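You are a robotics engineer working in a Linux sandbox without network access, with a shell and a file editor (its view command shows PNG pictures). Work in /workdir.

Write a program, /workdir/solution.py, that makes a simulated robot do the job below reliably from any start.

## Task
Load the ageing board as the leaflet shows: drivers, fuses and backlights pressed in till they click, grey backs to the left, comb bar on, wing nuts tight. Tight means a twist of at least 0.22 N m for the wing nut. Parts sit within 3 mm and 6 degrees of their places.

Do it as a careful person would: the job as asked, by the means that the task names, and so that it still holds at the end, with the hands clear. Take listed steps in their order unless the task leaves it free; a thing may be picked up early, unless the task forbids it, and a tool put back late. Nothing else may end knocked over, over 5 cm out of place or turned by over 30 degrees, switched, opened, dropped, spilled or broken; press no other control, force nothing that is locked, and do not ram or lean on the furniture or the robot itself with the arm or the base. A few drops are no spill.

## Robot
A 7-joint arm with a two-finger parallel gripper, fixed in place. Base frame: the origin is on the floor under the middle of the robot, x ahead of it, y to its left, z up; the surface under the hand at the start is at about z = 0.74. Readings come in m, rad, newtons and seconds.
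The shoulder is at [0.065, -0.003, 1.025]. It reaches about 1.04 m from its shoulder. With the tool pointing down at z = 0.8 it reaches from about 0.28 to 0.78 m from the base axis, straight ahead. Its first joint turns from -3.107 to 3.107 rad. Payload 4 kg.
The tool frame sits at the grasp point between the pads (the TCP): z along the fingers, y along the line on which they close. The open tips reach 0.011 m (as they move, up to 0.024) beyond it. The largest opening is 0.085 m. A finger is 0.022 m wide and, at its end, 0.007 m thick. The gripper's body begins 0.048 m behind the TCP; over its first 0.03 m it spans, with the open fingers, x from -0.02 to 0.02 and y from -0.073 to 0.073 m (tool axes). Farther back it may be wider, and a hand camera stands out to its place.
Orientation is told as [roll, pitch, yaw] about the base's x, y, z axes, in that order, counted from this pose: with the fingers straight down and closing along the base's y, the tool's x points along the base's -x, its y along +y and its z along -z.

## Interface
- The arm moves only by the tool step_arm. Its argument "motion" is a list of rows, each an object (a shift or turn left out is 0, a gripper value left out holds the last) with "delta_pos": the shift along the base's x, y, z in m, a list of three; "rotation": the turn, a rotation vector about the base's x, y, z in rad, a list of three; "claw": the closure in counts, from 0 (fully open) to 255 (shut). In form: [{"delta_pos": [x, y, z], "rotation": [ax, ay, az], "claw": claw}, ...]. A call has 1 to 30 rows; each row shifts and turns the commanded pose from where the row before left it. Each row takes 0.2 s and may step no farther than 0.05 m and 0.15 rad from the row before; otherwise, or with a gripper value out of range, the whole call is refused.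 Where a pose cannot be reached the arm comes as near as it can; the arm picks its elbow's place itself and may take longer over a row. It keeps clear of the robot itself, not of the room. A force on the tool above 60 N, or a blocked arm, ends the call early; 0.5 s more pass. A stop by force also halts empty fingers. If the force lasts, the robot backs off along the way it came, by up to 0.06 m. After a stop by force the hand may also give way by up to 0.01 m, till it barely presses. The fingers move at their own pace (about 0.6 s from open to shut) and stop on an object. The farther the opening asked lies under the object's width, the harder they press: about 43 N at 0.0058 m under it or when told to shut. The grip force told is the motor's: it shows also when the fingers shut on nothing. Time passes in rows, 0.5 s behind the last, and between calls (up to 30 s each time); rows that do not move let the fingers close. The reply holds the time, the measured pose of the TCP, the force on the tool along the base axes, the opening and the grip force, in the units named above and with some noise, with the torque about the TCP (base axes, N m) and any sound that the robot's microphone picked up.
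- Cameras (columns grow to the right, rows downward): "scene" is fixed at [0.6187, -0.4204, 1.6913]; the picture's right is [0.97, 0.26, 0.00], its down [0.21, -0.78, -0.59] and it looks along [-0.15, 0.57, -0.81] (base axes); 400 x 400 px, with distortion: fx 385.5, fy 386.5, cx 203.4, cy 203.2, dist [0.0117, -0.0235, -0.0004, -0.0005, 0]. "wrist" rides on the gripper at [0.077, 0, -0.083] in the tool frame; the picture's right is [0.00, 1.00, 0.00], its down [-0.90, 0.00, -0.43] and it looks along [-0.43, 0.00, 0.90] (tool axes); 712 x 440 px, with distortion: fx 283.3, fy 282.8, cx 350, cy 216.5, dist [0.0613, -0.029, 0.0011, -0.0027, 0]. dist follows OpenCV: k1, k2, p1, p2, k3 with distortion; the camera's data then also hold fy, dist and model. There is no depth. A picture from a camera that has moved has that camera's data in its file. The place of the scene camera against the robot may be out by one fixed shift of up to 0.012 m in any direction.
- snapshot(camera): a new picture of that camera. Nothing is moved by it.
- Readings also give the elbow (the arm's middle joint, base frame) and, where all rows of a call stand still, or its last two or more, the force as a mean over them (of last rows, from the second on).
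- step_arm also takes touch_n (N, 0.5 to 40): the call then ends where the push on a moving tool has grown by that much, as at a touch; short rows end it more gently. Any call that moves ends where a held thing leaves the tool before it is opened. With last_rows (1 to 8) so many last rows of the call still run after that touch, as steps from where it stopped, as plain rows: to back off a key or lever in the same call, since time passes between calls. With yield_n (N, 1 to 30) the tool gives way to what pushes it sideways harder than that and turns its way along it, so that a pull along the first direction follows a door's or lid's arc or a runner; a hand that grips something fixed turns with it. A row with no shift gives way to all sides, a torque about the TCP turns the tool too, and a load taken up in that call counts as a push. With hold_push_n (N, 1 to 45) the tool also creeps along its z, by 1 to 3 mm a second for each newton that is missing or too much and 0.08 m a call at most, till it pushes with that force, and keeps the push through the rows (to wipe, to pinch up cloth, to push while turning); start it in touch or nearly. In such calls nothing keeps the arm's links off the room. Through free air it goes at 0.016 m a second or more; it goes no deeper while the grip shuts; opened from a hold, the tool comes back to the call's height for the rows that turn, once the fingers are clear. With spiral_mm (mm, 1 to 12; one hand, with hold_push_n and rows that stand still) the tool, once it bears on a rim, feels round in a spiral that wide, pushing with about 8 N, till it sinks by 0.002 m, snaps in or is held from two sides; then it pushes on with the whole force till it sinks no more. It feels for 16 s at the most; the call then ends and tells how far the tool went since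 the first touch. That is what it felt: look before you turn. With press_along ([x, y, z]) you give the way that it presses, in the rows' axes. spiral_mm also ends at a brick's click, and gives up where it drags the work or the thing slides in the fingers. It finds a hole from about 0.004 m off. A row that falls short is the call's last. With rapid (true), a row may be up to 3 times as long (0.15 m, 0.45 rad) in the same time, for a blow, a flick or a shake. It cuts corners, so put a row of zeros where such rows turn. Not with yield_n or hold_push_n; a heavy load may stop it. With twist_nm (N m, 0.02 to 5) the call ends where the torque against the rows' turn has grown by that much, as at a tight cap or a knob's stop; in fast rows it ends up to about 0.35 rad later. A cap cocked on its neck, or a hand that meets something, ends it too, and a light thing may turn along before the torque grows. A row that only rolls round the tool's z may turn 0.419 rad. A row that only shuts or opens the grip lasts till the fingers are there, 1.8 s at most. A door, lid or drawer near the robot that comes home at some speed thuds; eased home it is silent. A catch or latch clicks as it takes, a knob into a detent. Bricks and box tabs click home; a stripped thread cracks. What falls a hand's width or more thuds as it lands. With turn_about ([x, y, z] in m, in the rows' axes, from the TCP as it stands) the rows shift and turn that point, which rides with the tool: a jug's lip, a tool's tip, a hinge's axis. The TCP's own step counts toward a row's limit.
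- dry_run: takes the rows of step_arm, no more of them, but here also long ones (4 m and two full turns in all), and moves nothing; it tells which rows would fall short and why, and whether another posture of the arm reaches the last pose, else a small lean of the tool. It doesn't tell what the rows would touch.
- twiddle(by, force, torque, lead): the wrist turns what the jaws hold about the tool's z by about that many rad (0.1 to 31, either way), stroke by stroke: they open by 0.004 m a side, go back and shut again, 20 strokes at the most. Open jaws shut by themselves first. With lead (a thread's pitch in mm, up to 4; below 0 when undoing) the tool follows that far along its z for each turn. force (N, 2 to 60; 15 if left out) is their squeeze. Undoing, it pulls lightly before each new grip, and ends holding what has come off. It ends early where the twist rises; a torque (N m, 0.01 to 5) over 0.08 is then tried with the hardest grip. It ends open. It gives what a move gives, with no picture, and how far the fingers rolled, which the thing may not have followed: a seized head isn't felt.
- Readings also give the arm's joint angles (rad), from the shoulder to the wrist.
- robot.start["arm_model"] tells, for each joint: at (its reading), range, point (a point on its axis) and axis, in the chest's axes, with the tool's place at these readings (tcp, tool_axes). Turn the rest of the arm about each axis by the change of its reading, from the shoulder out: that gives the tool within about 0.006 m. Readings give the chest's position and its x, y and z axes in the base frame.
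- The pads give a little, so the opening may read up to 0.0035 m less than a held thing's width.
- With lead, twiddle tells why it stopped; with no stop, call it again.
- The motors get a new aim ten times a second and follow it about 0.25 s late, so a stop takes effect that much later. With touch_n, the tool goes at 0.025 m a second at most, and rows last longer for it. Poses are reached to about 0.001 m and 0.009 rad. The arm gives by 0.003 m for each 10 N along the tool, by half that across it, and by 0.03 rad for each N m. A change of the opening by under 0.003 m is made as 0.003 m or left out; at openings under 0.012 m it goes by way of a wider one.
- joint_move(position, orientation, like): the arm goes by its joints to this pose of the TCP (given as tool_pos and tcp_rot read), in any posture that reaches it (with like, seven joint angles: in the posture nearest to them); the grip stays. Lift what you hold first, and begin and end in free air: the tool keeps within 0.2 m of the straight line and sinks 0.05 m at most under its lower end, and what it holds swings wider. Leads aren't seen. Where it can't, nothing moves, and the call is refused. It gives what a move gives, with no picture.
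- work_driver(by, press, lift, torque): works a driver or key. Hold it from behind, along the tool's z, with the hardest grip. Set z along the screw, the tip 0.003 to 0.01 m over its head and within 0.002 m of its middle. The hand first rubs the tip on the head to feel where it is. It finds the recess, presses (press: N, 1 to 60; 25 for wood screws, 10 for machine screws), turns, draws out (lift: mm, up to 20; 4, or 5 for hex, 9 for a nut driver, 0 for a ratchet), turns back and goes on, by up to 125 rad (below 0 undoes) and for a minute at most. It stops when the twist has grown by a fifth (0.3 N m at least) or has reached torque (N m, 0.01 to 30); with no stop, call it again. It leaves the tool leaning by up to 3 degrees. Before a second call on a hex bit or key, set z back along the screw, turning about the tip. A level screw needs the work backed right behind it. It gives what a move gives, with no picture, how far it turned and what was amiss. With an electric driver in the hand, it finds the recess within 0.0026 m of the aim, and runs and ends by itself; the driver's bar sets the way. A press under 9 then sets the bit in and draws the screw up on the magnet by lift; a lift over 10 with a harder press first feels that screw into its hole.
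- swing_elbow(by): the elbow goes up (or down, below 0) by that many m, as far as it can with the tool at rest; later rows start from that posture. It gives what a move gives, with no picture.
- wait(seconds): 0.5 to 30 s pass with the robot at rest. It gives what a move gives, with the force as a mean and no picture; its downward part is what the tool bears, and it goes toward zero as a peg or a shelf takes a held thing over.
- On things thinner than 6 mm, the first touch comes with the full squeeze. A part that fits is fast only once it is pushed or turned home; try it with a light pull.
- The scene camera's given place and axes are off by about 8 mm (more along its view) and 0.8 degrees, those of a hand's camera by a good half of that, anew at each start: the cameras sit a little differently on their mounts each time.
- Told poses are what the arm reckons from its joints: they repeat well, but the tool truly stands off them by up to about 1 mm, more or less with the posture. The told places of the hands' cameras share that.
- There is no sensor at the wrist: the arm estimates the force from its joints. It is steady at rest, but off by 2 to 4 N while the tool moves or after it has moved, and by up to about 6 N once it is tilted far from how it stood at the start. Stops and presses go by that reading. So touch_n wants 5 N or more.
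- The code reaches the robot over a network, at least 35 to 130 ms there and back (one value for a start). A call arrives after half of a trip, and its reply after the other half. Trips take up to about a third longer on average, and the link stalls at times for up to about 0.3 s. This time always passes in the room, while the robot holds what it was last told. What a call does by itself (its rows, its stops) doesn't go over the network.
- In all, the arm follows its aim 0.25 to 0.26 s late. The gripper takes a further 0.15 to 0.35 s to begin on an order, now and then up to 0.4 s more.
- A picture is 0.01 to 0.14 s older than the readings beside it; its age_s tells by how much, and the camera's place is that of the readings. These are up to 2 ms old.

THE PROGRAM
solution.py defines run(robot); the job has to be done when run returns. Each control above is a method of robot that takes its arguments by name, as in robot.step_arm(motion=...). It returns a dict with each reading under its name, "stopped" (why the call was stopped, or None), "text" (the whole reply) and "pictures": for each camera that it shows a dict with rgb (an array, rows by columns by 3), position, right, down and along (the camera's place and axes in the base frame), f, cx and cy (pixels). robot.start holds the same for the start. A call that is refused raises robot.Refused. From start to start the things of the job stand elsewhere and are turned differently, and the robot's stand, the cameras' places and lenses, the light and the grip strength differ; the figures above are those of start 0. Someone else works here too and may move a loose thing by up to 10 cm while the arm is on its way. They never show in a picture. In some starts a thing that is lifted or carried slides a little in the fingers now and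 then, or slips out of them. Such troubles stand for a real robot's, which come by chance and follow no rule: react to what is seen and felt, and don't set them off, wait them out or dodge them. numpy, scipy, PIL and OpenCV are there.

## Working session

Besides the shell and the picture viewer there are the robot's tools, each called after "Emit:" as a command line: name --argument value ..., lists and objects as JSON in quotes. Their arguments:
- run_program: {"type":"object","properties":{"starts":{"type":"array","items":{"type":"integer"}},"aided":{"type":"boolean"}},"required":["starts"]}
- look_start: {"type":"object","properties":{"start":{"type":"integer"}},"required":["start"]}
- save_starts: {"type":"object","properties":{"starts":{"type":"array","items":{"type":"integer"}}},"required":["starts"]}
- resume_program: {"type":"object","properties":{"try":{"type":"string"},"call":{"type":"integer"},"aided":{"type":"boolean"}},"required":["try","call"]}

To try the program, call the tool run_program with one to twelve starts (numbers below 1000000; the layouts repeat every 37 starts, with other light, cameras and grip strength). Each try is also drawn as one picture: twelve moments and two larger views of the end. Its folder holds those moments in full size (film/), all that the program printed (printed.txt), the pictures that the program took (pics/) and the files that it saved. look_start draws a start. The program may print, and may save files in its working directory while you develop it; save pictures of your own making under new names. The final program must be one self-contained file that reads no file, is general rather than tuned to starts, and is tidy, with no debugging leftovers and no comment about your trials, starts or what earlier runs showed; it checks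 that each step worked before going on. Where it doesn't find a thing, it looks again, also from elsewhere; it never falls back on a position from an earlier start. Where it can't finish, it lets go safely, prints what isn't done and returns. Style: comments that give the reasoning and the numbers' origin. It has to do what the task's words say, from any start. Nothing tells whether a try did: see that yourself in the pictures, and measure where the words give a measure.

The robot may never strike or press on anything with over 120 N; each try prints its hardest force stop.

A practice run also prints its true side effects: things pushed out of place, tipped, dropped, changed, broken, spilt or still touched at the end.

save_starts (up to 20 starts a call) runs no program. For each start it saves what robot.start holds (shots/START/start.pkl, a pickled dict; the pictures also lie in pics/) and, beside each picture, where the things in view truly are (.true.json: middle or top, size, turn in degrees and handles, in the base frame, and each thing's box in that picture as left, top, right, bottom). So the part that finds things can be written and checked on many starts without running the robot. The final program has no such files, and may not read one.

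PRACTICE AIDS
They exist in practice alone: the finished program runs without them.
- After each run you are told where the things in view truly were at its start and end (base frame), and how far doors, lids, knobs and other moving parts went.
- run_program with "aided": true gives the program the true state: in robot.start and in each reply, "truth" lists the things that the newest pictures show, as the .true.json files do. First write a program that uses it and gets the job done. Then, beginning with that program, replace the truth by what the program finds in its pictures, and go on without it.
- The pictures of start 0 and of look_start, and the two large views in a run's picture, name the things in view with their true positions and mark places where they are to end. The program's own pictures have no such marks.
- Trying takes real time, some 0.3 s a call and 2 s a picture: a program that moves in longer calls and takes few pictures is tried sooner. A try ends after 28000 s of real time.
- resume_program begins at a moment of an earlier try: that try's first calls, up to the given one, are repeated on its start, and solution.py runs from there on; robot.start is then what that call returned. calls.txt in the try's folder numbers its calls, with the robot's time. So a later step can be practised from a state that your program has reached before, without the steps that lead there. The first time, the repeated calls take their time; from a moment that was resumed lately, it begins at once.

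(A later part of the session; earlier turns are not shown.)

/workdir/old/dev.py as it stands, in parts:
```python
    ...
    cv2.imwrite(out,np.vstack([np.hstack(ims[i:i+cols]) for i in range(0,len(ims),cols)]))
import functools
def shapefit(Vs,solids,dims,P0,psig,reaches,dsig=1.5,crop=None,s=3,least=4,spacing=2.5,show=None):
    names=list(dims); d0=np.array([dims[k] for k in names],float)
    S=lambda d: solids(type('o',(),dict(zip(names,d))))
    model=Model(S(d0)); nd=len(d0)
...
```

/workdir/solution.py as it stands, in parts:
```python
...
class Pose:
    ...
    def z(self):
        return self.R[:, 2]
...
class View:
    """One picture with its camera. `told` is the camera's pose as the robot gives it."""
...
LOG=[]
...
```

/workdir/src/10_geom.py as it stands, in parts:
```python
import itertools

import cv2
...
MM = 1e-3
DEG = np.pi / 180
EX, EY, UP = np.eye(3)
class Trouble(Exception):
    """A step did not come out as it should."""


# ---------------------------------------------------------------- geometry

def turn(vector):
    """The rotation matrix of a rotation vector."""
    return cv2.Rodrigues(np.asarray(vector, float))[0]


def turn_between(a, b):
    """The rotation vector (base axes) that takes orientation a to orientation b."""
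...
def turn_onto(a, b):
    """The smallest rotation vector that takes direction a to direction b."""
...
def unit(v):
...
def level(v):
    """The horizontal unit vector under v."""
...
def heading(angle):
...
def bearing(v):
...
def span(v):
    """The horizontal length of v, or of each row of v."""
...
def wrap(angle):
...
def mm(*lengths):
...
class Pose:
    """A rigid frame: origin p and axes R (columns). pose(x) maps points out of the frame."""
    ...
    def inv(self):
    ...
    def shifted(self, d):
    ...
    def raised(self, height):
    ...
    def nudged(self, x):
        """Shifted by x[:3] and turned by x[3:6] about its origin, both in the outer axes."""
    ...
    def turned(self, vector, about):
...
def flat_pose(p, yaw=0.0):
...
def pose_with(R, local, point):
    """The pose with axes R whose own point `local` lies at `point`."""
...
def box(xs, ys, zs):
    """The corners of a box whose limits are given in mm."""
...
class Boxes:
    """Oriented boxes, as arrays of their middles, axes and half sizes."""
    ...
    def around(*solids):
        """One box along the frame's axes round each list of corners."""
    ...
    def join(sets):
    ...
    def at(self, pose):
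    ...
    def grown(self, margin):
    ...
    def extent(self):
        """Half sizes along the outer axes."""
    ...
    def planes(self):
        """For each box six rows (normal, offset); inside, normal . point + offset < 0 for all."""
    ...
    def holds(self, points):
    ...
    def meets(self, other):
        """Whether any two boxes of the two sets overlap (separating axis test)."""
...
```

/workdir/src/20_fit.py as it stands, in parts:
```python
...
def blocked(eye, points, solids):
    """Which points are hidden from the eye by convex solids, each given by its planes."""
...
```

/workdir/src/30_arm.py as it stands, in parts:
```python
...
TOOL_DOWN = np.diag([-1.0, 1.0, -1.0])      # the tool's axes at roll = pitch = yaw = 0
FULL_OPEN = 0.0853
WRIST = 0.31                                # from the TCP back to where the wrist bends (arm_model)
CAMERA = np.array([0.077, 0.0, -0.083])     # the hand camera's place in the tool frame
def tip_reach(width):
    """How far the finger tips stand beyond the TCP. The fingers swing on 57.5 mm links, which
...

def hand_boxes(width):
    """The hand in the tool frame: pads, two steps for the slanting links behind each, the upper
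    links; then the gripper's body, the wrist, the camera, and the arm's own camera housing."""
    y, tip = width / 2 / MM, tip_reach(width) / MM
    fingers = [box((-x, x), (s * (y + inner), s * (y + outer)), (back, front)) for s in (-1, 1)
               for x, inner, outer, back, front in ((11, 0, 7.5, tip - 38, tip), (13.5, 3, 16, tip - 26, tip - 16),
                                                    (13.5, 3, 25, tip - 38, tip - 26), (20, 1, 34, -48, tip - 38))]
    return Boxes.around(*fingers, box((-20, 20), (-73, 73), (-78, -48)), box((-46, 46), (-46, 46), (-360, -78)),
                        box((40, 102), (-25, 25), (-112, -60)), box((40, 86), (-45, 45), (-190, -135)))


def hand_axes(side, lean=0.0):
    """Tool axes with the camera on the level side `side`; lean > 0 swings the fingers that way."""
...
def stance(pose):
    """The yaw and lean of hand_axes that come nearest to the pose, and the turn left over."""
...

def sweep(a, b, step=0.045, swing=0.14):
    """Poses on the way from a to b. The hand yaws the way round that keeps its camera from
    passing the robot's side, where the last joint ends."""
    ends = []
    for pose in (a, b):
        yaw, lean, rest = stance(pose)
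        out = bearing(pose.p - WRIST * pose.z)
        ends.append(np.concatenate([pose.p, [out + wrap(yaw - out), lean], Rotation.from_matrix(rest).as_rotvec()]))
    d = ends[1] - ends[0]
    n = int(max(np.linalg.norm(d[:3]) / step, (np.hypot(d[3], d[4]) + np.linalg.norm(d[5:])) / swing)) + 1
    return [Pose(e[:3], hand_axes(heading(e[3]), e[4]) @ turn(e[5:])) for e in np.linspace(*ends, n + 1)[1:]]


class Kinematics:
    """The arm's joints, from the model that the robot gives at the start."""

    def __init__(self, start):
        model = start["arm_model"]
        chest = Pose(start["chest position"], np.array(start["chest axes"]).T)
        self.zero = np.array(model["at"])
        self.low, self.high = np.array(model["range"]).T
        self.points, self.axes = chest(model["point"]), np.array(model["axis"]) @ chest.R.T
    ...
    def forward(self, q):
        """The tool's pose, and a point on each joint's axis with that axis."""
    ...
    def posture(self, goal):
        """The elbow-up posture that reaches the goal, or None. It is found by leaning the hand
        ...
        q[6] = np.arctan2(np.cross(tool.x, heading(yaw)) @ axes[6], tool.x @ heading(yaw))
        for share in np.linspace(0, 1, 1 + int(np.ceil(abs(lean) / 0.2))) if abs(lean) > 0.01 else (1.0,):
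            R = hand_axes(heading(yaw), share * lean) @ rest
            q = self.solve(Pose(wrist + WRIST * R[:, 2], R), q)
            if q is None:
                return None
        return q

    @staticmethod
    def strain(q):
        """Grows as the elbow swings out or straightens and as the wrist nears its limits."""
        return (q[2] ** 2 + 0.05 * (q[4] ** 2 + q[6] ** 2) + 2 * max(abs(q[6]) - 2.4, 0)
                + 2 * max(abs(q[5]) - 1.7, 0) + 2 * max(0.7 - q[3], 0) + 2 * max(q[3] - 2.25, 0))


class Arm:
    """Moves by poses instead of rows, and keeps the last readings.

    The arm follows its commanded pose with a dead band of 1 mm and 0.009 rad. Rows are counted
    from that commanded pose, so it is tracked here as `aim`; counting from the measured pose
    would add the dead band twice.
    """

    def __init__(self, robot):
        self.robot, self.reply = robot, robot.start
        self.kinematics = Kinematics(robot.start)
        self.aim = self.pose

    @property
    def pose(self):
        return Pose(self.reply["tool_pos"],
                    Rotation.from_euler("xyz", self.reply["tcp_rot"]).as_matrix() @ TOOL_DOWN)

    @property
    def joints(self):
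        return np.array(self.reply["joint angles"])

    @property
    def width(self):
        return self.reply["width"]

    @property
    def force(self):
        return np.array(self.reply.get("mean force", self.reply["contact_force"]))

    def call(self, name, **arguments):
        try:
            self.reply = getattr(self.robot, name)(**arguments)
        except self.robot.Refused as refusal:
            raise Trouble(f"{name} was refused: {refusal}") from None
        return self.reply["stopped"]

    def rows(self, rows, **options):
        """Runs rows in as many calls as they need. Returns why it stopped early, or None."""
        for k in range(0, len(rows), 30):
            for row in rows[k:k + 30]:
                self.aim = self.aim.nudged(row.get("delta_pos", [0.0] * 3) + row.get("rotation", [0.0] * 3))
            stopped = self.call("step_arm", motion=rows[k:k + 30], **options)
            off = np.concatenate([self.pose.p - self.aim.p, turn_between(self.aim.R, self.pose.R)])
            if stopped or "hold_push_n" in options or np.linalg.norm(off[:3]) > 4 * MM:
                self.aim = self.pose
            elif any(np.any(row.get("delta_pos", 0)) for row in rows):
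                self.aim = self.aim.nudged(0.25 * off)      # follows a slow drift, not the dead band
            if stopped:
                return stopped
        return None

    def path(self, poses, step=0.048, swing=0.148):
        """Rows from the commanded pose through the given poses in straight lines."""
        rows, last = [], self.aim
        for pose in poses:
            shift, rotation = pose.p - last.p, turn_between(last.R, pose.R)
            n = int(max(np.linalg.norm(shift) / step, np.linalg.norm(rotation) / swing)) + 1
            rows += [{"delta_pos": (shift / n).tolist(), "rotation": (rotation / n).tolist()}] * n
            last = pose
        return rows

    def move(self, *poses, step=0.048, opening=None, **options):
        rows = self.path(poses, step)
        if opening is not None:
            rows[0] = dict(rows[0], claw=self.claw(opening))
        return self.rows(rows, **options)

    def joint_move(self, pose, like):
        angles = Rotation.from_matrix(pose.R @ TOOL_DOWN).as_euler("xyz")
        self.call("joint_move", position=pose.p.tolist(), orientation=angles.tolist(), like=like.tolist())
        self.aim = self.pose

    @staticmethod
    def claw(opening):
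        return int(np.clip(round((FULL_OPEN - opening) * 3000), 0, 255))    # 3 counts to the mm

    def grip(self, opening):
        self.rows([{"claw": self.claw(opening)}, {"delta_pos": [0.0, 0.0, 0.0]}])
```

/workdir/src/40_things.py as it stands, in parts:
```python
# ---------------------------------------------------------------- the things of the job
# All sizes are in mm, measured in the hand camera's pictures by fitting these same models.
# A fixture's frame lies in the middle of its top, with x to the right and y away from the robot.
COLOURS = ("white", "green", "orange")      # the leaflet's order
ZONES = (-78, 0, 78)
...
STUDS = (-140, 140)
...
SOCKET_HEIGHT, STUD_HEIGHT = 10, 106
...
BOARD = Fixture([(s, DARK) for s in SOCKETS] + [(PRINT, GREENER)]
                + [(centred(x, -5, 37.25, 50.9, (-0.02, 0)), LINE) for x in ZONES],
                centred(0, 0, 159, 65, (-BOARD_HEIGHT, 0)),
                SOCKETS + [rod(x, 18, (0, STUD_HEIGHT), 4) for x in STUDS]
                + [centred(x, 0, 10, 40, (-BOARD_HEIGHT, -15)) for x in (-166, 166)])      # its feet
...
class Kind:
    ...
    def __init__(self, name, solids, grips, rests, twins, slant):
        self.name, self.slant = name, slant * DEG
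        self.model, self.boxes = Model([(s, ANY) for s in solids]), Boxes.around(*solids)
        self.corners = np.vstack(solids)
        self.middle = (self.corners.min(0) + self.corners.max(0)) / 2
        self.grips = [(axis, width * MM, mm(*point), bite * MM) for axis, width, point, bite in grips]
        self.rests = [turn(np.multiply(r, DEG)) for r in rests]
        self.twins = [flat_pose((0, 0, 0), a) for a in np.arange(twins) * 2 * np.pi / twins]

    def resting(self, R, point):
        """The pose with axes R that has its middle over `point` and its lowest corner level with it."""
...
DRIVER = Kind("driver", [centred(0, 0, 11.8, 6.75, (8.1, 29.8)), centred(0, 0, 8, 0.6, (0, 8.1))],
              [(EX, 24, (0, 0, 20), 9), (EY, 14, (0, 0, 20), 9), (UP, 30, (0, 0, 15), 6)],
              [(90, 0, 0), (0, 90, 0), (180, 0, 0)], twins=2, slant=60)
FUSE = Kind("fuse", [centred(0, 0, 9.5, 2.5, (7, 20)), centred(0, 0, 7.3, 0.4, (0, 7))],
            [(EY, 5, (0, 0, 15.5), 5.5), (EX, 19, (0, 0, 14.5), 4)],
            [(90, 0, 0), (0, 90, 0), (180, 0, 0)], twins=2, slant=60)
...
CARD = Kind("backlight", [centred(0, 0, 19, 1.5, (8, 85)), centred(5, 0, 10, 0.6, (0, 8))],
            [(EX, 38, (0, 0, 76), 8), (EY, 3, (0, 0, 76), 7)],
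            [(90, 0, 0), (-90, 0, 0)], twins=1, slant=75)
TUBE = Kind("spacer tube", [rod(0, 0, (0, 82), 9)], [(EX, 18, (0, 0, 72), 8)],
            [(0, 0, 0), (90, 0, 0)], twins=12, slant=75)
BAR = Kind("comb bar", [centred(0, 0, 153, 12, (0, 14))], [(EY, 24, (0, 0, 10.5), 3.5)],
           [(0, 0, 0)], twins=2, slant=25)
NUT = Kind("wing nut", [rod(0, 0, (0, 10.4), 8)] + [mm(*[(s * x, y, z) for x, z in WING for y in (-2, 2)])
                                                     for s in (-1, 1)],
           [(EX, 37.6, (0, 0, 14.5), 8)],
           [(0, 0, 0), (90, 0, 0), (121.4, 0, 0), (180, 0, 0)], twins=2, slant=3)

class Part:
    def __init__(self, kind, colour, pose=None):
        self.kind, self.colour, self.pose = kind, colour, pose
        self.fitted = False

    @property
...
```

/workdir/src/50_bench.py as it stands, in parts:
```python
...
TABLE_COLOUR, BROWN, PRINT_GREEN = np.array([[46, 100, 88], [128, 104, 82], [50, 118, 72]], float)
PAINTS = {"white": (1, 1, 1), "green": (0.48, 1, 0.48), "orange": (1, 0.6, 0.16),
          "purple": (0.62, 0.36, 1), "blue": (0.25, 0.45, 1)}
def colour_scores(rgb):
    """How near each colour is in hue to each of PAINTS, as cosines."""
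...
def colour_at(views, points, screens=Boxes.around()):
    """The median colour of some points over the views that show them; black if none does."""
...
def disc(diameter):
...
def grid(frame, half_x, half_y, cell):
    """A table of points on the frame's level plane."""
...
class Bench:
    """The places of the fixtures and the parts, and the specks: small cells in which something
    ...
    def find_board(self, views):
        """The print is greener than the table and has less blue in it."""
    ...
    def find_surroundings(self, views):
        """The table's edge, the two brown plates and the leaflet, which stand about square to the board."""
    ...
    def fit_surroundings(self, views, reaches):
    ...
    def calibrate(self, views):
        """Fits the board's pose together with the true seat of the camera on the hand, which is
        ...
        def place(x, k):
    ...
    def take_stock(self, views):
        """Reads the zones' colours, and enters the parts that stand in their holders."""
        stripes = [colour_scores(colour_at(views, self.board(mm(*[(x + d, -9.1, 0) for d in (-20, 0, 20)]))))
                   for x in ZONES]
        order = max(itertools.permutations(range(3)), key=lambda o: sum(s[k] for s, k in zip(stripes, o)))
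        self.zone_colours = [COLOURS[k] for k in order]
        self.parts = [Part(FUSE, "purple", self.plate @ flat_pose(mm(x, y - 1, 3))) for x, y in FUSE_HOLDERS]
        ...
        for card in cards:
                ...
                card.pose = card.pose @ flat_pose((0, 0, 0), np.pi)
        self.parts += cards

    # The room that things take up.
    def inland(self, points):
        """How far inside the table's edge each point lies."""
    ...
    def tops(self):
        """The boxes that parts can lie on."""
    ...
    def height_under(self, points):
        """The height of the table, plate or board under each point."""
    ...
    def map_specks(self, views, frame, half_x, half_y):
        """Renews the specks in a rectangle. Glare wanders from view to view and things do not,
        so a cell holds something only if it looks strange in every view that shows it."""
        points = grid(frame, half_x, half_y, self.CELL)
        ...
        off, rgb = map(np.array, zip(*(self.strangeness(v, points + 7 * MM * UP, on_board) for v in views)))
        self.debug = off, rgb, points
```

View /workdir/v/a.png

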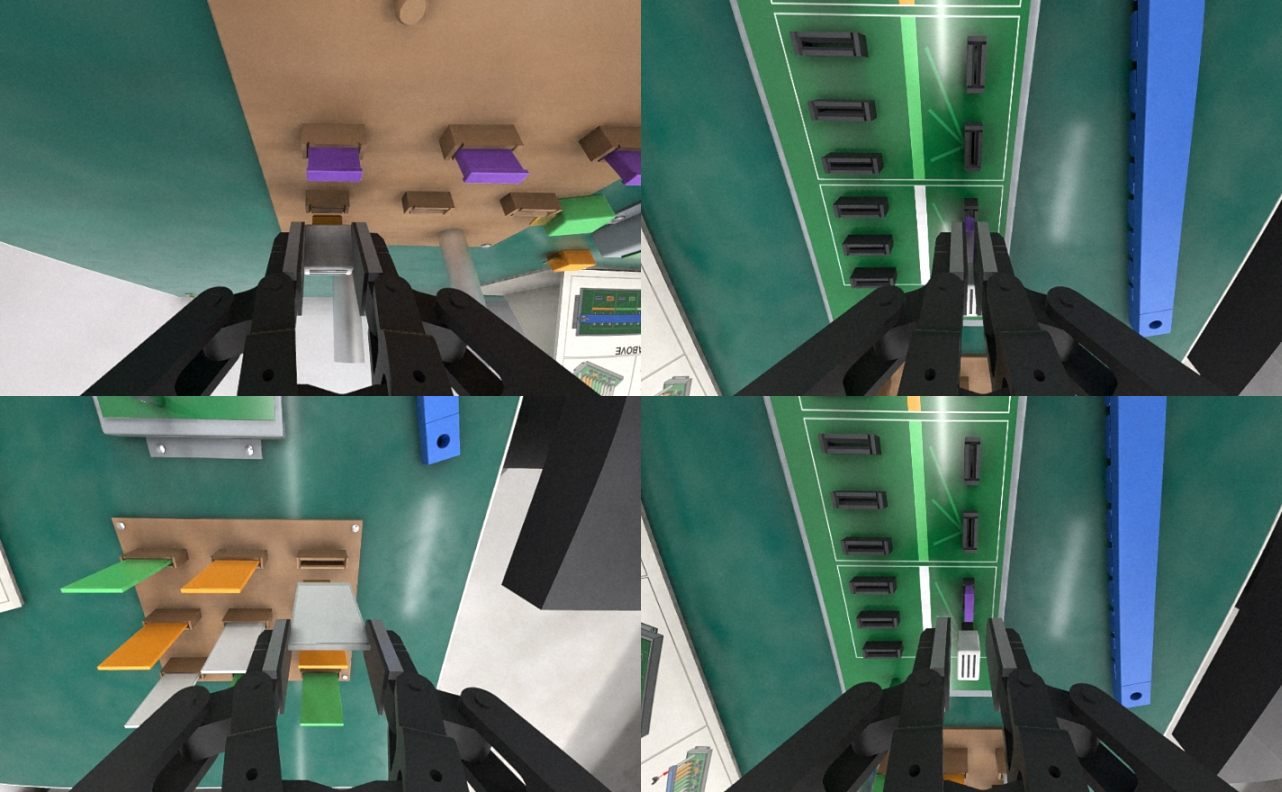

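```bash
cd /workdir && python - <<'E'
s=open('src/50_bench.py').read()
i=s.index('        self.debug = off, rgb, points')
s=s[:i]+'''        count = (~np.isnan(off)).sum(0)
        seen = (count >= 2) & (self.inland(points) > 8 * MM)
        pick = np.argsort(off, axis=0)[(count // 3,) + tuple(np.indices(count.shape))]       # NaN sorts last
        off = np.where(seen, np.take_along_axis(off, pick[None], 0)[0], 0).astype(np.float32)
        # What glare is left is wider than any part.
        strange = cv2.morphologyEx(off, cv2.MORPH_TOPHAT, disc(48 * MM / self.CELL)) > 26
        rows, cols = (2 * k for k in np.nonzero(strange[::2, ::2]))
        cells = np.rint((frame.inv()(self.specks)[:, :2] + [half_x, half_y]) / self.CELL).astype(int)
        within = ((cells >= 0) & (cells < seen.shape[::-1])).all(1)
        self.keep_specks(~(within & seen[cells[:, 1] * within, cells[:, 0] * within]))
        self.specks = np.vstack([self.specks, points[rows, cols]])
        self.speck_colours = np.append(self.speck_colours, colour_scores(rgb[pick[rows, cols], rows, cols]).argmax(1))

    def keep_specks(self, which):
        self.specks, self.speck_colours = self.specks[which], self.speck_colours[which]

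    def enter(self, part, pose):
        """Notes where a part is. The specks on it and in a 7 mm fringe of blur are explained by it."""
        part.pose = pose
        self.keep_specks(~part.kind.boxes.at(pose).grown(7 * MM).holds(self.specks + 7 * MM * UP))

    def heaps(self, part):
        """Groups of specks that have the part's colour and are no wider than it, the fullest first."""
        wanted = [part.colour] + ["white"] * (part.kind is CARD)       # a backlight may show its back
        left = self.specks[np.isin(self.speck_colours, [list(PAINTS).index(c) for c in wanted])]
        heaps = []
        while len(left):
            near = span(left[:, None] - left) < part.kind.radius + 3 * MM
            middle = left[near[near.sum(1).argmax()]].mean(0)
            taken = span(left - middle) < part.kind.radius + 5 * MM
            heaps.append(left[taken])
            left = left[~taken]
        return [heap for heap in heaps if len(heap) >= 3]

    def free_spots(self, part):
        """Three places on the bare table with the most room round them, near the part and where
        the arm moves most freely, half a metre from its base."""
        points = grid(flat_pose(UP * self.table), 0.8, 0.8, 0.02).reshape(-1, 3)
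        points = points[(np.abs(span(points) - 0.52) < 0.17) & (self.inland(points) > part.kind.radius + 0.03)]
        things = (self.known(part) + self.tops())
        room = np.linalg.norm(np.maximum(np.abs(np.einsum("nij,mni->mnj", things.R, points[:, None] - things.p))
                                         - things.half, 0), axis=2).min(1)
        room = np.minimum(room, span(points[:, None] - self.specks).min(1, initial=1)) - part.kind.radius
        worth = np.minimum(room, 0.07) - 0.15 * np.abs(span(points) - 0.52) - 0.04 * span(points - part.middle)
        spots = []
        for k in np.argsort(-worth):
            if room[k] > 0.015 and len(spots) < 3 and all(span(points[k] - spot) > 0.08 for spot in spots):
                spots.append(points[k])
        return spots
'''
s=s.replace('''so a cell holds something only if it looks strange in every view that shows it."""''','''so a cell holds something only if it looks strange in over two thirds of the views of it."""''')
s=s.replace('''        self.parts += cards
''','''        self.parts += cards + [Part(BAR, "blue")] + [Part(DRIVER, colour) for colour in COLOURS[::-1]]
        self.parts += [Part(NUT, "white") for _ in STUDS]
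''')
s=s.replace('''and enters the parts that stand in their holders."""''','''and lists the parts. Those in holders are placed by their holders."""''')
open('src/50_bench.py','w').write(s)

s=open('src/10_geom.py').read()
s=s.replace("import itertools\n","import functools\nimport itertools\nfrom collections import namedtuple\n")
open('src/10_geom.py','w').write(s)

s=open('src/30_arm.py').read()
s=s.replace("def hand_boxes(width):","@functools.lru_cache(maxsize=256)\ndef hand_boxes(width):")
i=s.index('def sweep'); j=s.index('class Kinematics')
s=s[:i]+'''def sweep(a, b, step=0.03, swing=0.12):
    """Poses on the way from a to b. The wrist goes round the base on an arc, and the hand yaws
    the way round that keeps its camera from passing the robot's side, where the last joint ends."""
    ends = []
    for pose in (a, b):
        yaw, lean, rest = stance(pose)
        wrist = pose.p - WRIST * pose.z
        ends.append([span(wrist), bearing(wrist), pose.p[2], wrap(yaw - bearing(wrist)), lean,
                     *Rotation.from_matrix(rest).as_rotvec()])

    def poses(count):
        for radius, out, z, yaw, lean, *rest in np.linspace(*ends, count + 1):
            R = hand_axes(heading(out + yaw), lean) @ turn(rest)
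            yield Pose([*(radius * heading(out) + WRIST * R[:, 2])[:2], z], R)

    trial = list(poses(10))
    pace = max(max(np.linalg.norm(q.p - p.p) / step, np.linalg.norm(turn_between(p.R, q.R)) / swing)
               for p, q in zip(trial, trial[1:]))
    return list(poses(int(10 * pace) + 1))


'''+s[j:]
s=s.replace('''    @staticmethod
    def strain(q):''','''    def forearm(self, q):
        """A box round the arm from the elbow to the wrist."""
        elbow, wrist = self.forward(q)[1][[3, 5]]
        length = np.linalg.norm(wrist - elbow) / MM
        return Boxes.around(box((-50, 50), (-50, 50), (0, length))).at(Pose(elbow, turn(turn_onto(UP, wrist - elbow))))

    @staticmethod
    def strain(q):''')
i=s.index('class Arm:')
s=s[:i]+'''class Arm:
    """Moves by poses instead of rows, and keeps the last readings and the sounds heard.

    The arm follows its commanded pose with a dead band of 1 mm and 0.009 rad. Rows are counted
    from that commanded pose, so it is tracked here as `aim`; counting from the measured pose
    would add the dead band twice.
    """

    STILL = {"delta_pos": [0.0, 0.0, 0.0]}
    GIVE = 0.46 * MM        # how far the aim lies past the tool for each newton of a downward push

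    def __init__(self, robot):
        self.robot, self.reply = robot, robot.start
        self.kinematics = Kinematics(robot.start)
        self.aim, self.sounds = self.pose, ""

    @property
    def pose(self):
        return Pose(self.reply["tool_pos"],
                    Rotation.from_euler("xyz", self.reply["tcp_rot"]).as_matrix() @ TOOL_DOWN)

    @property
    def width(self):
        return self.reply["width"]

    @property
    def force(self):
        return np.array(self.reply.get("mean force", self.reply["contact_force"]))

    def call(self, name, **arguments):
        try:
            self.reply = getattr(self.robot, name)(**arguments)
        except self.robot.Refused as refusal:
            raise Trouble(f"{name} was refused: {refusal}") from None
        self.sounds += str(self.reply.get("heard", ""))
        return self.reply["stopped"]

    def rows(self, rows, **options):
        """Runs rows in as many calls as they need. Returns why it stopped early, or None."""
        for k in range(0, len(rows), 30):
            for row in rows[k:k + 30]:
                self.aim = self.aim.nudged(row.get("delta_pos", [0.0] * 3) + row.get("rotation", [0.0] * 3))
            stopped = self.call("step_arm", motion=rows[k:k + 30], **options)
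            if stopped:
                return stopped
        return None

    def path(self, poses, step=0.048, swing=0.148):
        """Rows from the commanded pose through the given poses in straight lines."""
        rows, last = [], self.aim
        for pose in poses:
            shift, rotation = pose.p - last.p, turn_between(last.R, pose.R)
            n = int(max(np.linalg.norm(shift) / step, np.linalg.norm(rotation) / swing)) + 1
            rows += [{"delta_pos": (shift / n).tolist(), "rotation": (rotation / n).tolist()}] * n
            last = pose
        return rows

    def move(self, *poses, step=0.048, opening=None):
        """A move through free air."""
        rows = self.path(poses, step)
        if opening is not None:
            rows[0] = dict(rows[0], claw=self.claw(opening))
        stopped = self.rows(rows)
        off = np.concatenate([self.pose.p - self.aim.p, turn_between(self.aim.R, self.pose.R)])
        if stopped:
            self.aim = self.pose
            raise Trouble(f"a move was stopped: {stopped}")
        # Beyond the dead band the commanded pose is not where it was thought to be.
        if np.linalg.norm(off[:3]) > 2.5 * MM or np.linalg.norm(off[3:]) > 0.025:
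            self.aim = self.pose
        else:
            self.aim = self.aim.nudged(0.2 * off)

    def lower(self, z, touch):
        """Goes straight down to the height z, or till it meets `touch` newtons. Returns by how
        much it stayed above z."""
        if self.rows(self.path([self.aim.raised(z - self.aim.p[2])], 4 * MM), touch_n=touch):
            self.aim = self.aim.raised(self.pose.p[2] - self.aim.p[2])
        return self.pose.p[2] - z

    def press(self, force, **options):
        """Pushes straight down for a second."""
        self.rows([self.STILL] * 5, hold_push_n=force, press_along=[0.0, 0.0, -1.0], **options)
        base = self.pose if options else self.aim
        self.aim = base.raised(self.pose.p[2] - self.GIVE * self.force[2] - base.p[2])

    def ease_off(self):
        """Takes the push away without pulling. Up to 4 N may be the reading's own error."""
        for _ in range(3):
            if self.force[2] > 4:
                self.rows(self.path([self.aim.raised(self.GIVE * (self.force[2] - 2))], 6 * MM) + [self.STILL] * 2)

    def joint_move(self, pose):
        angles = Rotation.from_matrix(pose.R @ TOOL_DOWN).as_euler("xyz")
        self.call("joint_move", position=pose.p.tolist(), orientation=angles.tolist(),
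                  like=self.kinematics.posture(pose).tolist())
        self.aim = self.pose

    @staticmethod
    def claw(opening):
        return int(np.clip(round((FULL_OPEN - opening) * 3000), 0, 255))    # 3 counts to the mm

    def grip(self, opening):
        self.rows([{"claw": self.claw(opening)}, self.STILL])
'''
open('src/30_arm.py','w').write(s)

s=open('src/40_things.py').read()
s=s.replace('''        self.grips = [''','''        self.radius = np.linalg.norm(self.corners - self.middle, axis=1).max()
        self.grips = [''')
s=s.replace("(0, 0, 14.5), 8)],\n           [(0, 0, 0), (90, 0, 0), (121.4","(0, 0, 13.5), 8)],\n           [(0, 0, 0), (90, 0, 0), (121.4")
s=s.replace('''    def __init__(self, kind, colour, pose=None):
        self.kind, self.colour, self.pose = kind, colour, pose
        self.fitted = False
''','''    """One part. Its pose is None while its place is not known, and while it is in the hand."""

    def __init__(self, kind, colour, pose=None):
        self.kind, self.colour, self.pose = kind, colour, pose
        self.fitted = False
''')
s=s.replace('''    @property
    def middle(self):
        return self.pose(self.kind.middle)

    def __str__(self):
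        return f"{self.colour} {self.kind.name}"
''','''    @property
    def middle(self):
        return self.pose(self.kind.middle)


class Slot:
    """A place on the board: the pose of the part that is home there, and the height (mm) of the
    socket or stud at which the part's foot first meets it."""

    def __init__(self, name, kind, colour, place, mouth, yaw=0.0):
        self.name, self.kind, self.colour = name, kind, colour
        self.pose, self.depth = flat_pose(mm(*place), yaw), (mouth - place[2]) * MM


def leaflet_steps(zone_colours):
    """The slots in the leaflet's order. In each zone the driver is on the left and the fuse on the
    right; a backlight turned by 90 degrees has its grey back to the left."""
    zones = [(colour, ZONES[zone_colours.index(colour)]) for colour in COLOURS]
    ends = list(zip(("left", "right"), STUDS))
    return ([Slot(f"{c} driver", DRIVER, c, (x - 17, -37, 2), SOCKET_HEIGHT) for c, x in zones]
            + [Slot(f"fuse of the {c} zone", FUSE, "purple", (x + 19, -37, 3), SOCKET_HEIGHT) for c, x in zones]
            + [Slot(f"{c} backlight {k + 1}", CARD, c, (x + 26 * (k - 1), 18, 2), SOCKET_HEIGHT, 90 * DEG)
               for c, x in zones for k in range(3)]
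            + [Slot(f"{end} spacer tube", TUBE, "white", (x, 18, 0), STUD_HEIGHT) for end, x in ends]
            + [Slot("comb bar", BAR, "blue", (0, 18, 82), STUD_HEIGHT)]
            + [Slot(f"{end} wing nut", NUT, "white", (x, 18, 96), STUD_HEIGHT) for end, x in ends])
''')
open('src/40_things.py','w').write(s)
E
cat > src/60_plan.py <<'E'


# ---------------------------------------------------------------- ways and grasps

class Mover:
    """Takes the hand, and what it holds, from pose to pose without touching anything."""

    def __init__(self, arm, bench):
        self.arm, self.bench = arm, bench

    def possible(self, pose, hand, obstacles, strain=0.6):
        """Whether the arm reaches the pose without much strain, and it and `hand` are clear there."""
        if hand.at(pose).meets(obstacles):
            return False
        kinematics = self.arm.kinematics
        q = kinematics.posture(pose)
        return q is not None and kinematics.strain(q) < strain and not kinematics.forearm(q).meets(obstacles)

    def way(self, start, goal, hand):
        """The lowest sweep from over the start to over the goal that keeps 12 mm from everything.
        Nothing overhangs, so the way straight up from a clear pose is clear too."""
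        obstacles = self.bench.obstacles(margin=0).grown(12 * MM)
        for height in (0, 0.07, 0.11, 0.15, 0.2, 0.26, 0.33, 0.4):
            poses = sweep(*(p.raised(max(0, self.bench.table + height - p.p[2])) for p in (start, goal)))
            if (not any(hand.at(p).meets(obstacles) for p in poses)
                    and all(self.possible(p, hand, obstacles, strain=2.5) for p in poses[::-2])):
                return poses
        return None

    def go(self, goal, opening=None, load=Boxes.around()):
        arm = self.arm
        hand = hand_boxes(arm.width) + hand_boxes(opening or arm.width) + load
        # If there is no direct way, the hand goes by way of an easy pose half way round.
        out = level(level(arm.aim.p) + level(goal.p))
        easy = Pose(0.48 * out + UP * (self.bench.table + 0.3), hand_axes(out))
        ways = [self.way(arm.aim, goal, hand)]
        if ways[0] is None:
            ways = [self.way(arm.aim, easy, hand), self.way(easy, goal, hand)]
        if None in ways:
            raise Trouble("there is no clear way for the hand")
        # Each leg is a call of its own, since the arm cuts corners within a call.
        for way in ways:
            if way[0].p[2] > arm.aim.p[2] + MM:
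                arm.move(way[0])
            arm.move(*way[1:], opening=opening)
        if arm.aim.p[2] > goal.p[2] + 2 * MM:
            arm.move(goal)


# hand: the tool's pose in the part's frame. opening: of the fingers before and after the grip.
Grasp = namedtuple("Grasp", "cost hand width opening")


class Planner:
    """Finds how to take a part and where to put it, so that it gets to its slot in the end.

    The fingers close along a level line, and the hand leans about that line. A part that lies
    on its side is taken with a lean one way and stood up with a lean the other way. If that
    cannot be done in one go, the part is first put on a free spot, turned as is handier.
    """

    # With more lean the camera (below 0) or the wrist (above 0) would touch the table.
    LEANS = np.arange(-40, 66, 5) * DEG

    def __init__(self, mover, part):
        self.mover, self.bench, self.part, self.kind = mover, mover.bench, part, part.kind
        self.obstacles = self.bench.obstacles(but=part)

    @staticmethod
    def effort(tool):
        """Least with the fingers down and the camera on the side away from the robot."""
        yaw, lean, _ = stance(tool)
        return lean ** 2 + 0.1 * wrap(yaw - bearing(tool.p)) ** 2

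    def grasps(self, pose):
        found = []
        for rank, (axis, width, point, bite) in enumerate(self.kind.grips):
            centre = pose(point)
            bite = min(bite, centre[2] - self.bench.height_under(centre[None])[0] - 1.2 * MM)
            axes = np.unique(np.round([s * twin.R @ axis for twin in self.kind.twins for s in (1, -1)], 6) + 0.0, axis=0)
            for y, lean, share in itertools.product(axes @ pose.R.T, self.LEANS, (1, 0.65)):
                if abs(y[2]) > np.sin(20 * DEG):
                    continue
                R = hand_axes(np.cross(y, -UP), lean)
                R = turn(turn_onto(R[:, 1], y)) @ R
                # A leaning pad (22 mm wide) holds with its lower corner, which goes `bite` deep.
                sin = abs(np.sin(lean))
                x = max(0, 11 * MM - share * bite * sin) * min(1, 2 * sin)
                depth = (share * bite - (11 * MM - x) * sin) / np.cos(lean)
                tool = pose_with(R, [-np.sign(lean) * x, 0, tip_reach(width) - depth], centre)
                cost = self.effort(tool) + 0.8 * rank + (1 - share)
                found += [Grasp(cost + extra, pose.inv() @ tool, width, max(width + gap, 14 * MM))
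                          for extra, gap in ((0, 10 * MM), (0.5, 5.5 * MM)) if depth > 0.2 * MM]
        return found

    def works(self, grasp, pose):
        """Whether the hand can be in this grasp of the part at this pose, open and shut."""
        tool, hand = pose @ grasp.hand, hand_boxes(grasp.opening) + hand_boxes(grasp.width)
        return (not hand_boxes(grasp.width)[8:].at(grasp.hand).meets(self.kind.boxes.grown(2 * MM))
                and self.mover.possible(tool, hand, self.obstacles))

    def transfer(self, grasps, pose, goal, slant):
        """The easiest grasp that takes the part from the pose to the goal, with the twin of the
        goal that it leads to; None if there is none. Grasps that fail at the start are struck out."""
        options = []
        for end in (goal @ twin for twin in self.kind.twins):
            for grasp in grasps:
                down = -end.R[2] @ grasp.hand.z
                if abs(end.R[2] @ grasp.hand.y) < 0.02 and down > np.cos(min(slant, self.LEANS[-1]) + 0.01):
                    options.append((grasp.cost + self.effort(end @ grasp.hand), grasp, end))
        verdicts = {}
        for _, grasp, end in sorted(options, key=lambda option: option[0]):
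            if id(grasp) not in verdicts:
                verdicts[id(grasp)] = self.works(grasp, pose)
                if not verdicts[id(grasp)]:
                    grasps.remove(grasp)
            if verdicts[id(grasp)] and self.works(grasp, end):
                return grasp, end
        return None

    def stages(self):
        """Poses to let the part go in on the free spots, each with the pose it then rests in.
        A nut falls onto its foot from a tilt of 30 degrees, as its middle is then still over it."""
        pairs = [(rest, rest) for rest in self.kind.rests]
        if self.kind is NUT:
            pairs[1:1] = [(turn(EX * tilt * DEG), np.eye(3)) for tilt in (12, 24)]
        spots = self.bench.free_spots(self.part)
        for pair, spot, yaw in itertools.product(pairs, spots, np.arange(8) * 45 * DEG):
            yield [self.kind.resting(turn(UP * (bearing(spot) + yaw)) @ R, spot) for R in pair]

    def plan(self, home):
        """The next grasp, the pose to take the part to, and whether that is its home."""
        stages, onward = list(self.stages()), {}

        def search(pose, regrasps):
            grasps = self.grasps(pose)
            if not regrasps:
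                return self.transfer(grasps, pose, home, self.kind.slant)
            for k, (release, rest) in enumerate(stages):
                step = onward.get((k, regrasps), True) and self.transfer(grasps, pose, release, np.pi)
                if step:
                    if (k, regrasps) not in onward:
                        onward[k, regrasps] = search(rest, regrasps - 1)
                    if onward[k, regrasps]:
                        return step
            return None

        for regrasps in range(3):
            step = search(self.part.pose, regrasps)
            if step:
                return *step, regrasps == 0
        raise Trouble(f"the {self.kind.name} cannot be gripped where it lies")
E
cat > src/70_eyes.py <<'E'


# ---------------------------------------------------------------- looking

class Eyes:
    """Takes pictures with the hand camera, and finds and measures things in them."""

    # Sight lines in the tool frame that pass the open fingers: one for a single picture, and three
    # that are about 45 degrees apart for measuring in depth.
    AHEAD = [unit([-0.2, 0, 1])]
    TRIPLE = [unit([0.05, 0.45, 1]), unit([-0.5, 0, 1]), unit([0.05, -0.45, 1])]
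    # Points to look at (board frame) that cover the table as far as the arm reaches.
    SURVEY = [(-0.3, -0.12), (-0.25, 0.1), (0, 0.1), (0, -0.12), (0.22, -0.12), (0.22, 0.12), (0.42, 0.12),
              (0.42, -0.12)]

    def __init__(self, mover):
        self.mover, self.arm, self.bench = mover, mover.arm, mover.bench
        self.mount, self.gain = Pose(), np.ones(3)

    def shoot(self):
        """A picture, balanced by the table top: exposure and colour cast change between pictures."""
        picture = self.arm.robot.snapshot(camera="wrist")["pictures"]["wrist"]
        colours = np.asarray(picture["rgb"], float)[::3, ::3, :3].reshape(-1, 3)
        r, g, b = (colours * self.gain).T
        teal = (g > 1.5 * r) & (b > 0.72 * g) & (b < 1.1 * g) & (g > 25)
        if teal.mean() > 0.04:
            self.gain = TABLE_COLOUR / np.median(colours[teal], axis=0)
        return View(picture, hand_boxes(self.arm.width)[:9].at(self.arm.pose), self.gain, self.mount)

    def viewpoints(self, point, lines, heights, sides=(0, 40, -40, 80, -80, 120, -120),
                   leans=(15, 25, 35, 45, 5, -10), part=None):
        """Poses, all turned alike, from which the camera sees the point along each of the lines.
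        Poses with something else in the way are taken only if there are no others."""
        obstacles, hand = self.bench.obstacles(margin=0).grown(12 * MM), hand_boxes(FULL_OPEN)
        screens = self.bench.known(but=part).grown(6 * MM) if self.bench.leaflet else Boxes.around()
        screens = screens[screens.p[:, 2] + screens.extent()[:, 2] > point[2] + 0.04].planes()
        for hidden, height, side, lean in itertools.product((0, 1, 3), heights, sides, leans):
            R = hand_axes(heading(bearing(point) + side * DEG), lean * DEG)
            eyes = [point + sight * height / sight[2] for sight in lines @ R.T]
            poses = [pose_with(R, CAMERA, eye) for eye in eyes]
            if (sum(blocked(eye, point[None], screens)[0] for eye in eyes) <= hidden
                    and all(self.mover.possible(pose, hand, obstacles) for pose in poses)):
                return poses
        return []

    def look(self, point, lines, heights, **options):
        views = []
        for pose in self.viewpoints(point, lines, heights, **options):
            self.mover.go(pose, FULL_OPEN)
            views.append(self.shoot())
        return views

    def scan(self, height, shift=(0, 0)):
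        """Pictures from all over the table."""
        return [view for x, y in self.SURVEY for view in
                self.look(self.bench.board([x + shift[0], y + shift[1], -0.02]), self.AHEAD, [height, 0.42])]

    def map_table(self, views):
        self.bench.map_specks(views, flat_pose(self.bench.board.p, bearing(self.bench.board.x)), 0.7, 0.4)

    def survey(self):
        """Finds the fixtures, calibrates the camera on the board, and maps the loose things."""
        arm, bench = self.arm, self.bench
        arm.move(arm.aim.raised(max(0, bench.table + 0.4 - arm.aim.p[2])), opening=FULL_OPEN)
        arm.joint_move(self.viewpoints(np.array([0.55, 0.1, bench.table]), self.AHEAD, [0.55])[0])
        views = [self.shoot()]
        others = [(0.5, -0.3), (0.35, 0.45), (0.6, 0.2)]
        while not bench.find_board(views[-1:]):
            if not others:
                raise Trouble("the board was not found")
            views += self.look(np.array([*others.pop(), bench.table]), self.AHEAD, [0.5])
        views += self.scan(0.42)
        if not bench.find_surroundings(views):
            bench.leaflet = None
            views += self.scan(0.48, (-0.1, 0.05))
            if not bench.find_surroundings(views):
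                raise Trouble("the parts' holders were not found")
        bench.take_stock(views)
        # The camera's seat shows only between views in which the hand is turned very differently.
        for side, leans in ((-90, (45, 35, 25)), (-90, (-10, 0)), (0, (20,)), (90, (-10, 0)), (90, (45, 35, 25))):
            sides = [(bearing(bench.board.y) - bearing(bench.board.p)) / DEG + side]
            views += self.look(bench.board.p, self.AHEAD, [0.22, 0.26, 0.3], sides=sides, leans=leans)
        self.mount = bench.calibrate(views)
        bench.fit_surroundings(views, (8, 5, 3, 2))
        bench.take_stock(views)
        self.map_table(views)

    # Loose parts.

    def match(self, views, part, heap):
        """Tries the part's model on a heap of specks, in each way that it can lie. Returns the best
        pose and its score: the share of its outline that lies on edges, less a little for specks
        that it leaves unexplained."""
        kind, bench = part.kind, self.bench
        middle = heap.mean(0)
        middle[2] = bench.height_under(middle[None])[0]
        long_way = bearing(np.linalg.eigh(np.cov(heap[:, :2].T))[1][:, 1])
        screens = bench.known(but=part)
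        screens = screens[span(screens.p - middle) < 0.25]
        step = 90 if kind.radius > 0.03 else 20       # a long part's direction shows in its specks
        guesses = [kind.resting(turn(UP * (long_way + yaw * DEG)) @ R, middle) for R in kind.lies
                   for yaw in range(0, 360 // len(kind.twins) if abs(R[2, 2]) > 0.99 else 360, step)]
        for keep, shift, swing, reaches in ((10, (5, 5, 1), (3, 3, 8), (9, 5)), (3, (2, 2, 2), (6, 6, 5), (5, 4, 3)),
                                            (1, (1, 1, 1), (3, 3, 3), (3, 2))):
            fits = []
            for guess in guesses:
                pose, share = fit_pose(views, kind.model, guess, shift, swing, reaches, kind.middle,
                                       screens=screens, spacing=max(3, 60 * kind.radius))
                explained = kind.boxes.at(pose).grown(5 * MM).holds(heap + 7 * MM * UP).mean()
                fits.append((share - 0.5 * (1 - explained), pose))
            fits = sorted(fits, key=lambda f: -f[0])[:keep]
            guesses = [pose for _, pose in fits]
        return fits[0]

    def examine(self, part, point):
        """Looks closely at a point where the part may lie, and enters whichever of the missing
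        parts is there."""
        bench = self.bench
        heights = np.array([0.17, 0.21, 0.26, 0.32]) + max(0, part.kind.radius - 0.09)
        views = self.look(point + 7 * MM * UP, self.TRIPLE, heights)
        if not views:
            return
        size = part.kind.radius + 0.07
        bench.map_specks(views, flat_pose(point), size, size)
        found = []
        for other in {(p.kind, p.colour): p for p in [*bench.parts, part] if p.pose is None}.values():
            heaps = [h for h in bench.heaps(other) if span(h.mean(0) - point) < other.kind.radius + 0.01]
            if heaps:
                found.append((*self.match(views, other, heaps[0]), other))
        score, pose, other = max(found, key=lambda f: f[0], default=(0, None, None))
        if score > 0.45:
            bench.enter(other, pose)

    def find(self, part, last_seen=None):
        """Looks for a part: where it was last seen, at specks of its colour, and then, from
        nearer and from other places, over the whole table again."""
        bench = self.bench
        if last_seen is not None:
            self.examine(part, np.append(last_seen[:2], bench.height_under(last_seen[None])))
        for height, shift in ((None, None), (0.36, (0.03, 0.03)), (0.28, (-0.06, -0.03)), (0.28, (0.1, 0.08))):
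            if part.pose is None and height:
                self.map_table(self.scan(height, shift))
            tried = []
            while part.pose is None and len(tried) < 6:
                points = [heap.mean(0) for heap in bench.heaps(part)]
                points = [p for p in points if all(span(p - t) > 0.015 for t in tried)]
                if not points:
                    break
                tried.append(points[0])
                self.examine(part, points[0])
        if part.pose is None:
            raise Trouble(f"a {part.kind.name} was not found")

    # Measuring from one picture.

    def refit(self, view, part, shift, swing, reaches=(8, 5, 3, 2)):
        """The part's pose and the share of its outline that the view bears out. One picture tells
        little about depth, so the part's height is held to what is known."""
        return fit_pose([view], part.kind.model, part.pose, (shift, shift, 0.4), (swing,) * 3, reaches,
                        part.kind.middle, screens=self.bench.known(but=part))

    def board_near(self, view, slot, load):
        """The board's pose as it looks from here. This takes out the arm's own error, which is up
        to 1 mm and changes with its posture."""
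        bench = self.bench
        screens = Boxes.join([load] + [p.kind.boxes.at(p.pose) for p in bench.parts if p.pose])
        pose, share = fit_pose([view], BOARD.model, bench.board, (1, 1, 0.5), (0.05, 0.05, 0.15), (5, 3, 2),
                               slot.pose.p * [1, 1, 0], screens=screens, spacing=5)
        return pose if share > 0.4 else bench.board

    def in_hand(self, view, kind, held):
        """The held part's pose in the tool frame. The pads fix it along y; it can have slid along
        x and z and turned about y. That is believed only if it fits the picture much better."""
        tool = self.arm.pose
        pivot = held.inv()([0, 0, tip_reach(self.arm.width) - 5 * MM])
        (near, near_share), (far, far_share) = (
            fit_pose([view], kind.model, tool @ held, shift, swing, reaches, pivot, tool.R)
            for shift, swing, reaches in (((0.7, 0.2, 0.4), (0.3, 1.5, 0.3), (4, 3, 2)),
                                          ((3, 0.3, 4), (0.5, 6, 0.5), (16, 12, 8, 5, 3, 2))))
        if far_share > max(near_share + 0.2, 0.5):
            return tool.inv() @ far
        return tool.inv() @ near if near_share > 0.4 else held

    @staticmethod
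    def tab_is_flipped(view, pose):
        """Whether a backlight's golden tab lies on the other side than its pose says."""
        ends = [colour_at([view], pose(mm(*[(s * x, 0, 3) for x in (8, 10, 12)]))) for s in (1, -1)]
        here, there = (r - b for r, _, b in ends)
        return there > here + 20
E
cat > src/80_job.py <<'E'


# ---------------------------------------------------------------- the job

class Job:
    HOVER = 0.035       # the hand takes its last picture this far over a grasp
    CLEAR = 0.012       # and a held part's foot is then this far over its socket or stud

    def __init__(self, robot):
        self.arm, self.bench = Arm(robot), Bench()
        self.mover = Mover(self.arm, self.bench)
        self.eyes = Eyes(self.mover)
        self.undone = ["the whole job"]
        # The part in the hand, its grasp, its pose in the tool frame, and where it came from.
        self.part = self.grasp = self.held = self.origin = None

    # Taking and leaving parts.

    def pick(self, part, grasp):
        arm, kind = self.arm, part.kind
        for _ in range(2):
            self.mover.go((part.pose @ grasp.hand).raised(self.HOVER), grasp.opening)
            pose, share = self.eyes.refit(self.eyes.shoot(), part, 2, 4)
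            if share < 0.35:
                raise Lost(part, part.middle)
            moved, part.pose = np.linalg.norm(pose(kind.middle) - part.middle), pose
            if moved < 3 * MM:
                break
        tool = part.pose @ grasp.hand
        arm.move(tool.raised(self.HOVER - 0.01))
        if arm.lower(tool.p[2], 12) > 2.5 * MM:
            raise Lost(part, part.middle)
        arm.grip(0)
        # Closing centres the part between the pads and squares it to them.
        held = arm.pose.inv() @ part.pose
        centre = held(grasp.hand([0, 0, tip_reach(grasp.width)]))
        held = held.turned(turn_onto(held.R @ grasp.hand.y, EY), centre).shifted(-EY * centre[1])
        self.part, self.grasp, self.held, self.origin = part, grasp, held, part.pose
        part.pose = None
        self.check_grip()
        arm.move(arm.aim.raised(0.04), step=0.012)      # the deepest holder is 25 mm deep
        self.check_grip()

    def check_grip(self):
        if abs(self.arm.width - self.grasp.width) > 2.5 * MM:
            raise Lost(self.part, (self.arm.pose @ self.held)(self.part.kind.middle))

    def carry(self, pose):
        """Brings the held part to the pose."""
        self.mover.go(pose @ self.held.inv(), load=self.part.kind.boxes.at(self.held).grown(2 * MM))
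        self.check_grip()

    def let_go(self, pose):
        """Opens the fingers and lifts them off the part, which is now at the pose."""
        self.arm.ease_off()
        self.arm.grip(self.grasp.opening)
        self.part.pose, self.part = pose, None
        self.arm.move(self.arm.aim.raised(self.HOVER), step=0.015)

    def set_down(self, pose):
        """Puts the held part down at the pose, by feel."""
        self.carry(pose.raised(0.035))
        self.held = self.eyes.in_hand(self.eyes.shoot(), self.part.kind, self.held)
        tool = pose @ self.held.inv()
        self.arm.move(tool.raised(0.028))
        self.arm.lower(tool.p[2] - 2 * MM, 6)
        self.let_go(pose)

    # Fitting parts.

    def line_up(self, slot, home):
        """Holds the part just over its slot, by a picture of both. Returns the part's home and the
        tool's pose there."""
        eyes, kind = self.eyes, slot.kind
        self.carry(home.raised(slot.depth + self.CLEAR))
        view = eyes.shoot()
        self.held = eyes.in_hand(view, kind, self.held)
        if kind is CARD and eyes.tab_is_flipped(view, self.arm.pose @ self.held):
            flip = flat_pose((0, 0, 0), np.pi)
            self.held, self.origin = self.held @ flip, self.origin @ flip
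            self.carry(home.raised(slot.depth + self.CLEAR))
            view = eyes.shoot()
        board = eyes.board_near(view, slot, kind.boxes.at(self.arm.pose @ self.held))
        tool = board @ self.bench.board.inv() @ home @ self.held.inv()
        self.arm.move(tool.raised(slot.depth + 4 * MM))
        return tool

    def enter(self, tool, slot):
        """Lowers the part into its socket or onto its stud; if it lands on the rim, it feels round."""
        arm = self.arm
        inside = slot.depth - 4 * MM        # past the lead-in
        if arm.lower(tool.p[2] + max(slot.depth - 10 * MM, 0), 8) and arm.pose.p[2] > tool.p[2] + inside:
            arm.press(12, spiral_mm=3)
        return arm.pose.p[2] < tool.p[2] + inside

    def plug(self, tool, slot):
        """Presses harder step by step till the part clicks."""
        self.arm.sounds = ""
        if self.enter(tool, slot):
            for force in (18, 28, 38, 45):
                if not self.clicked():
                    self.arm.press(force)
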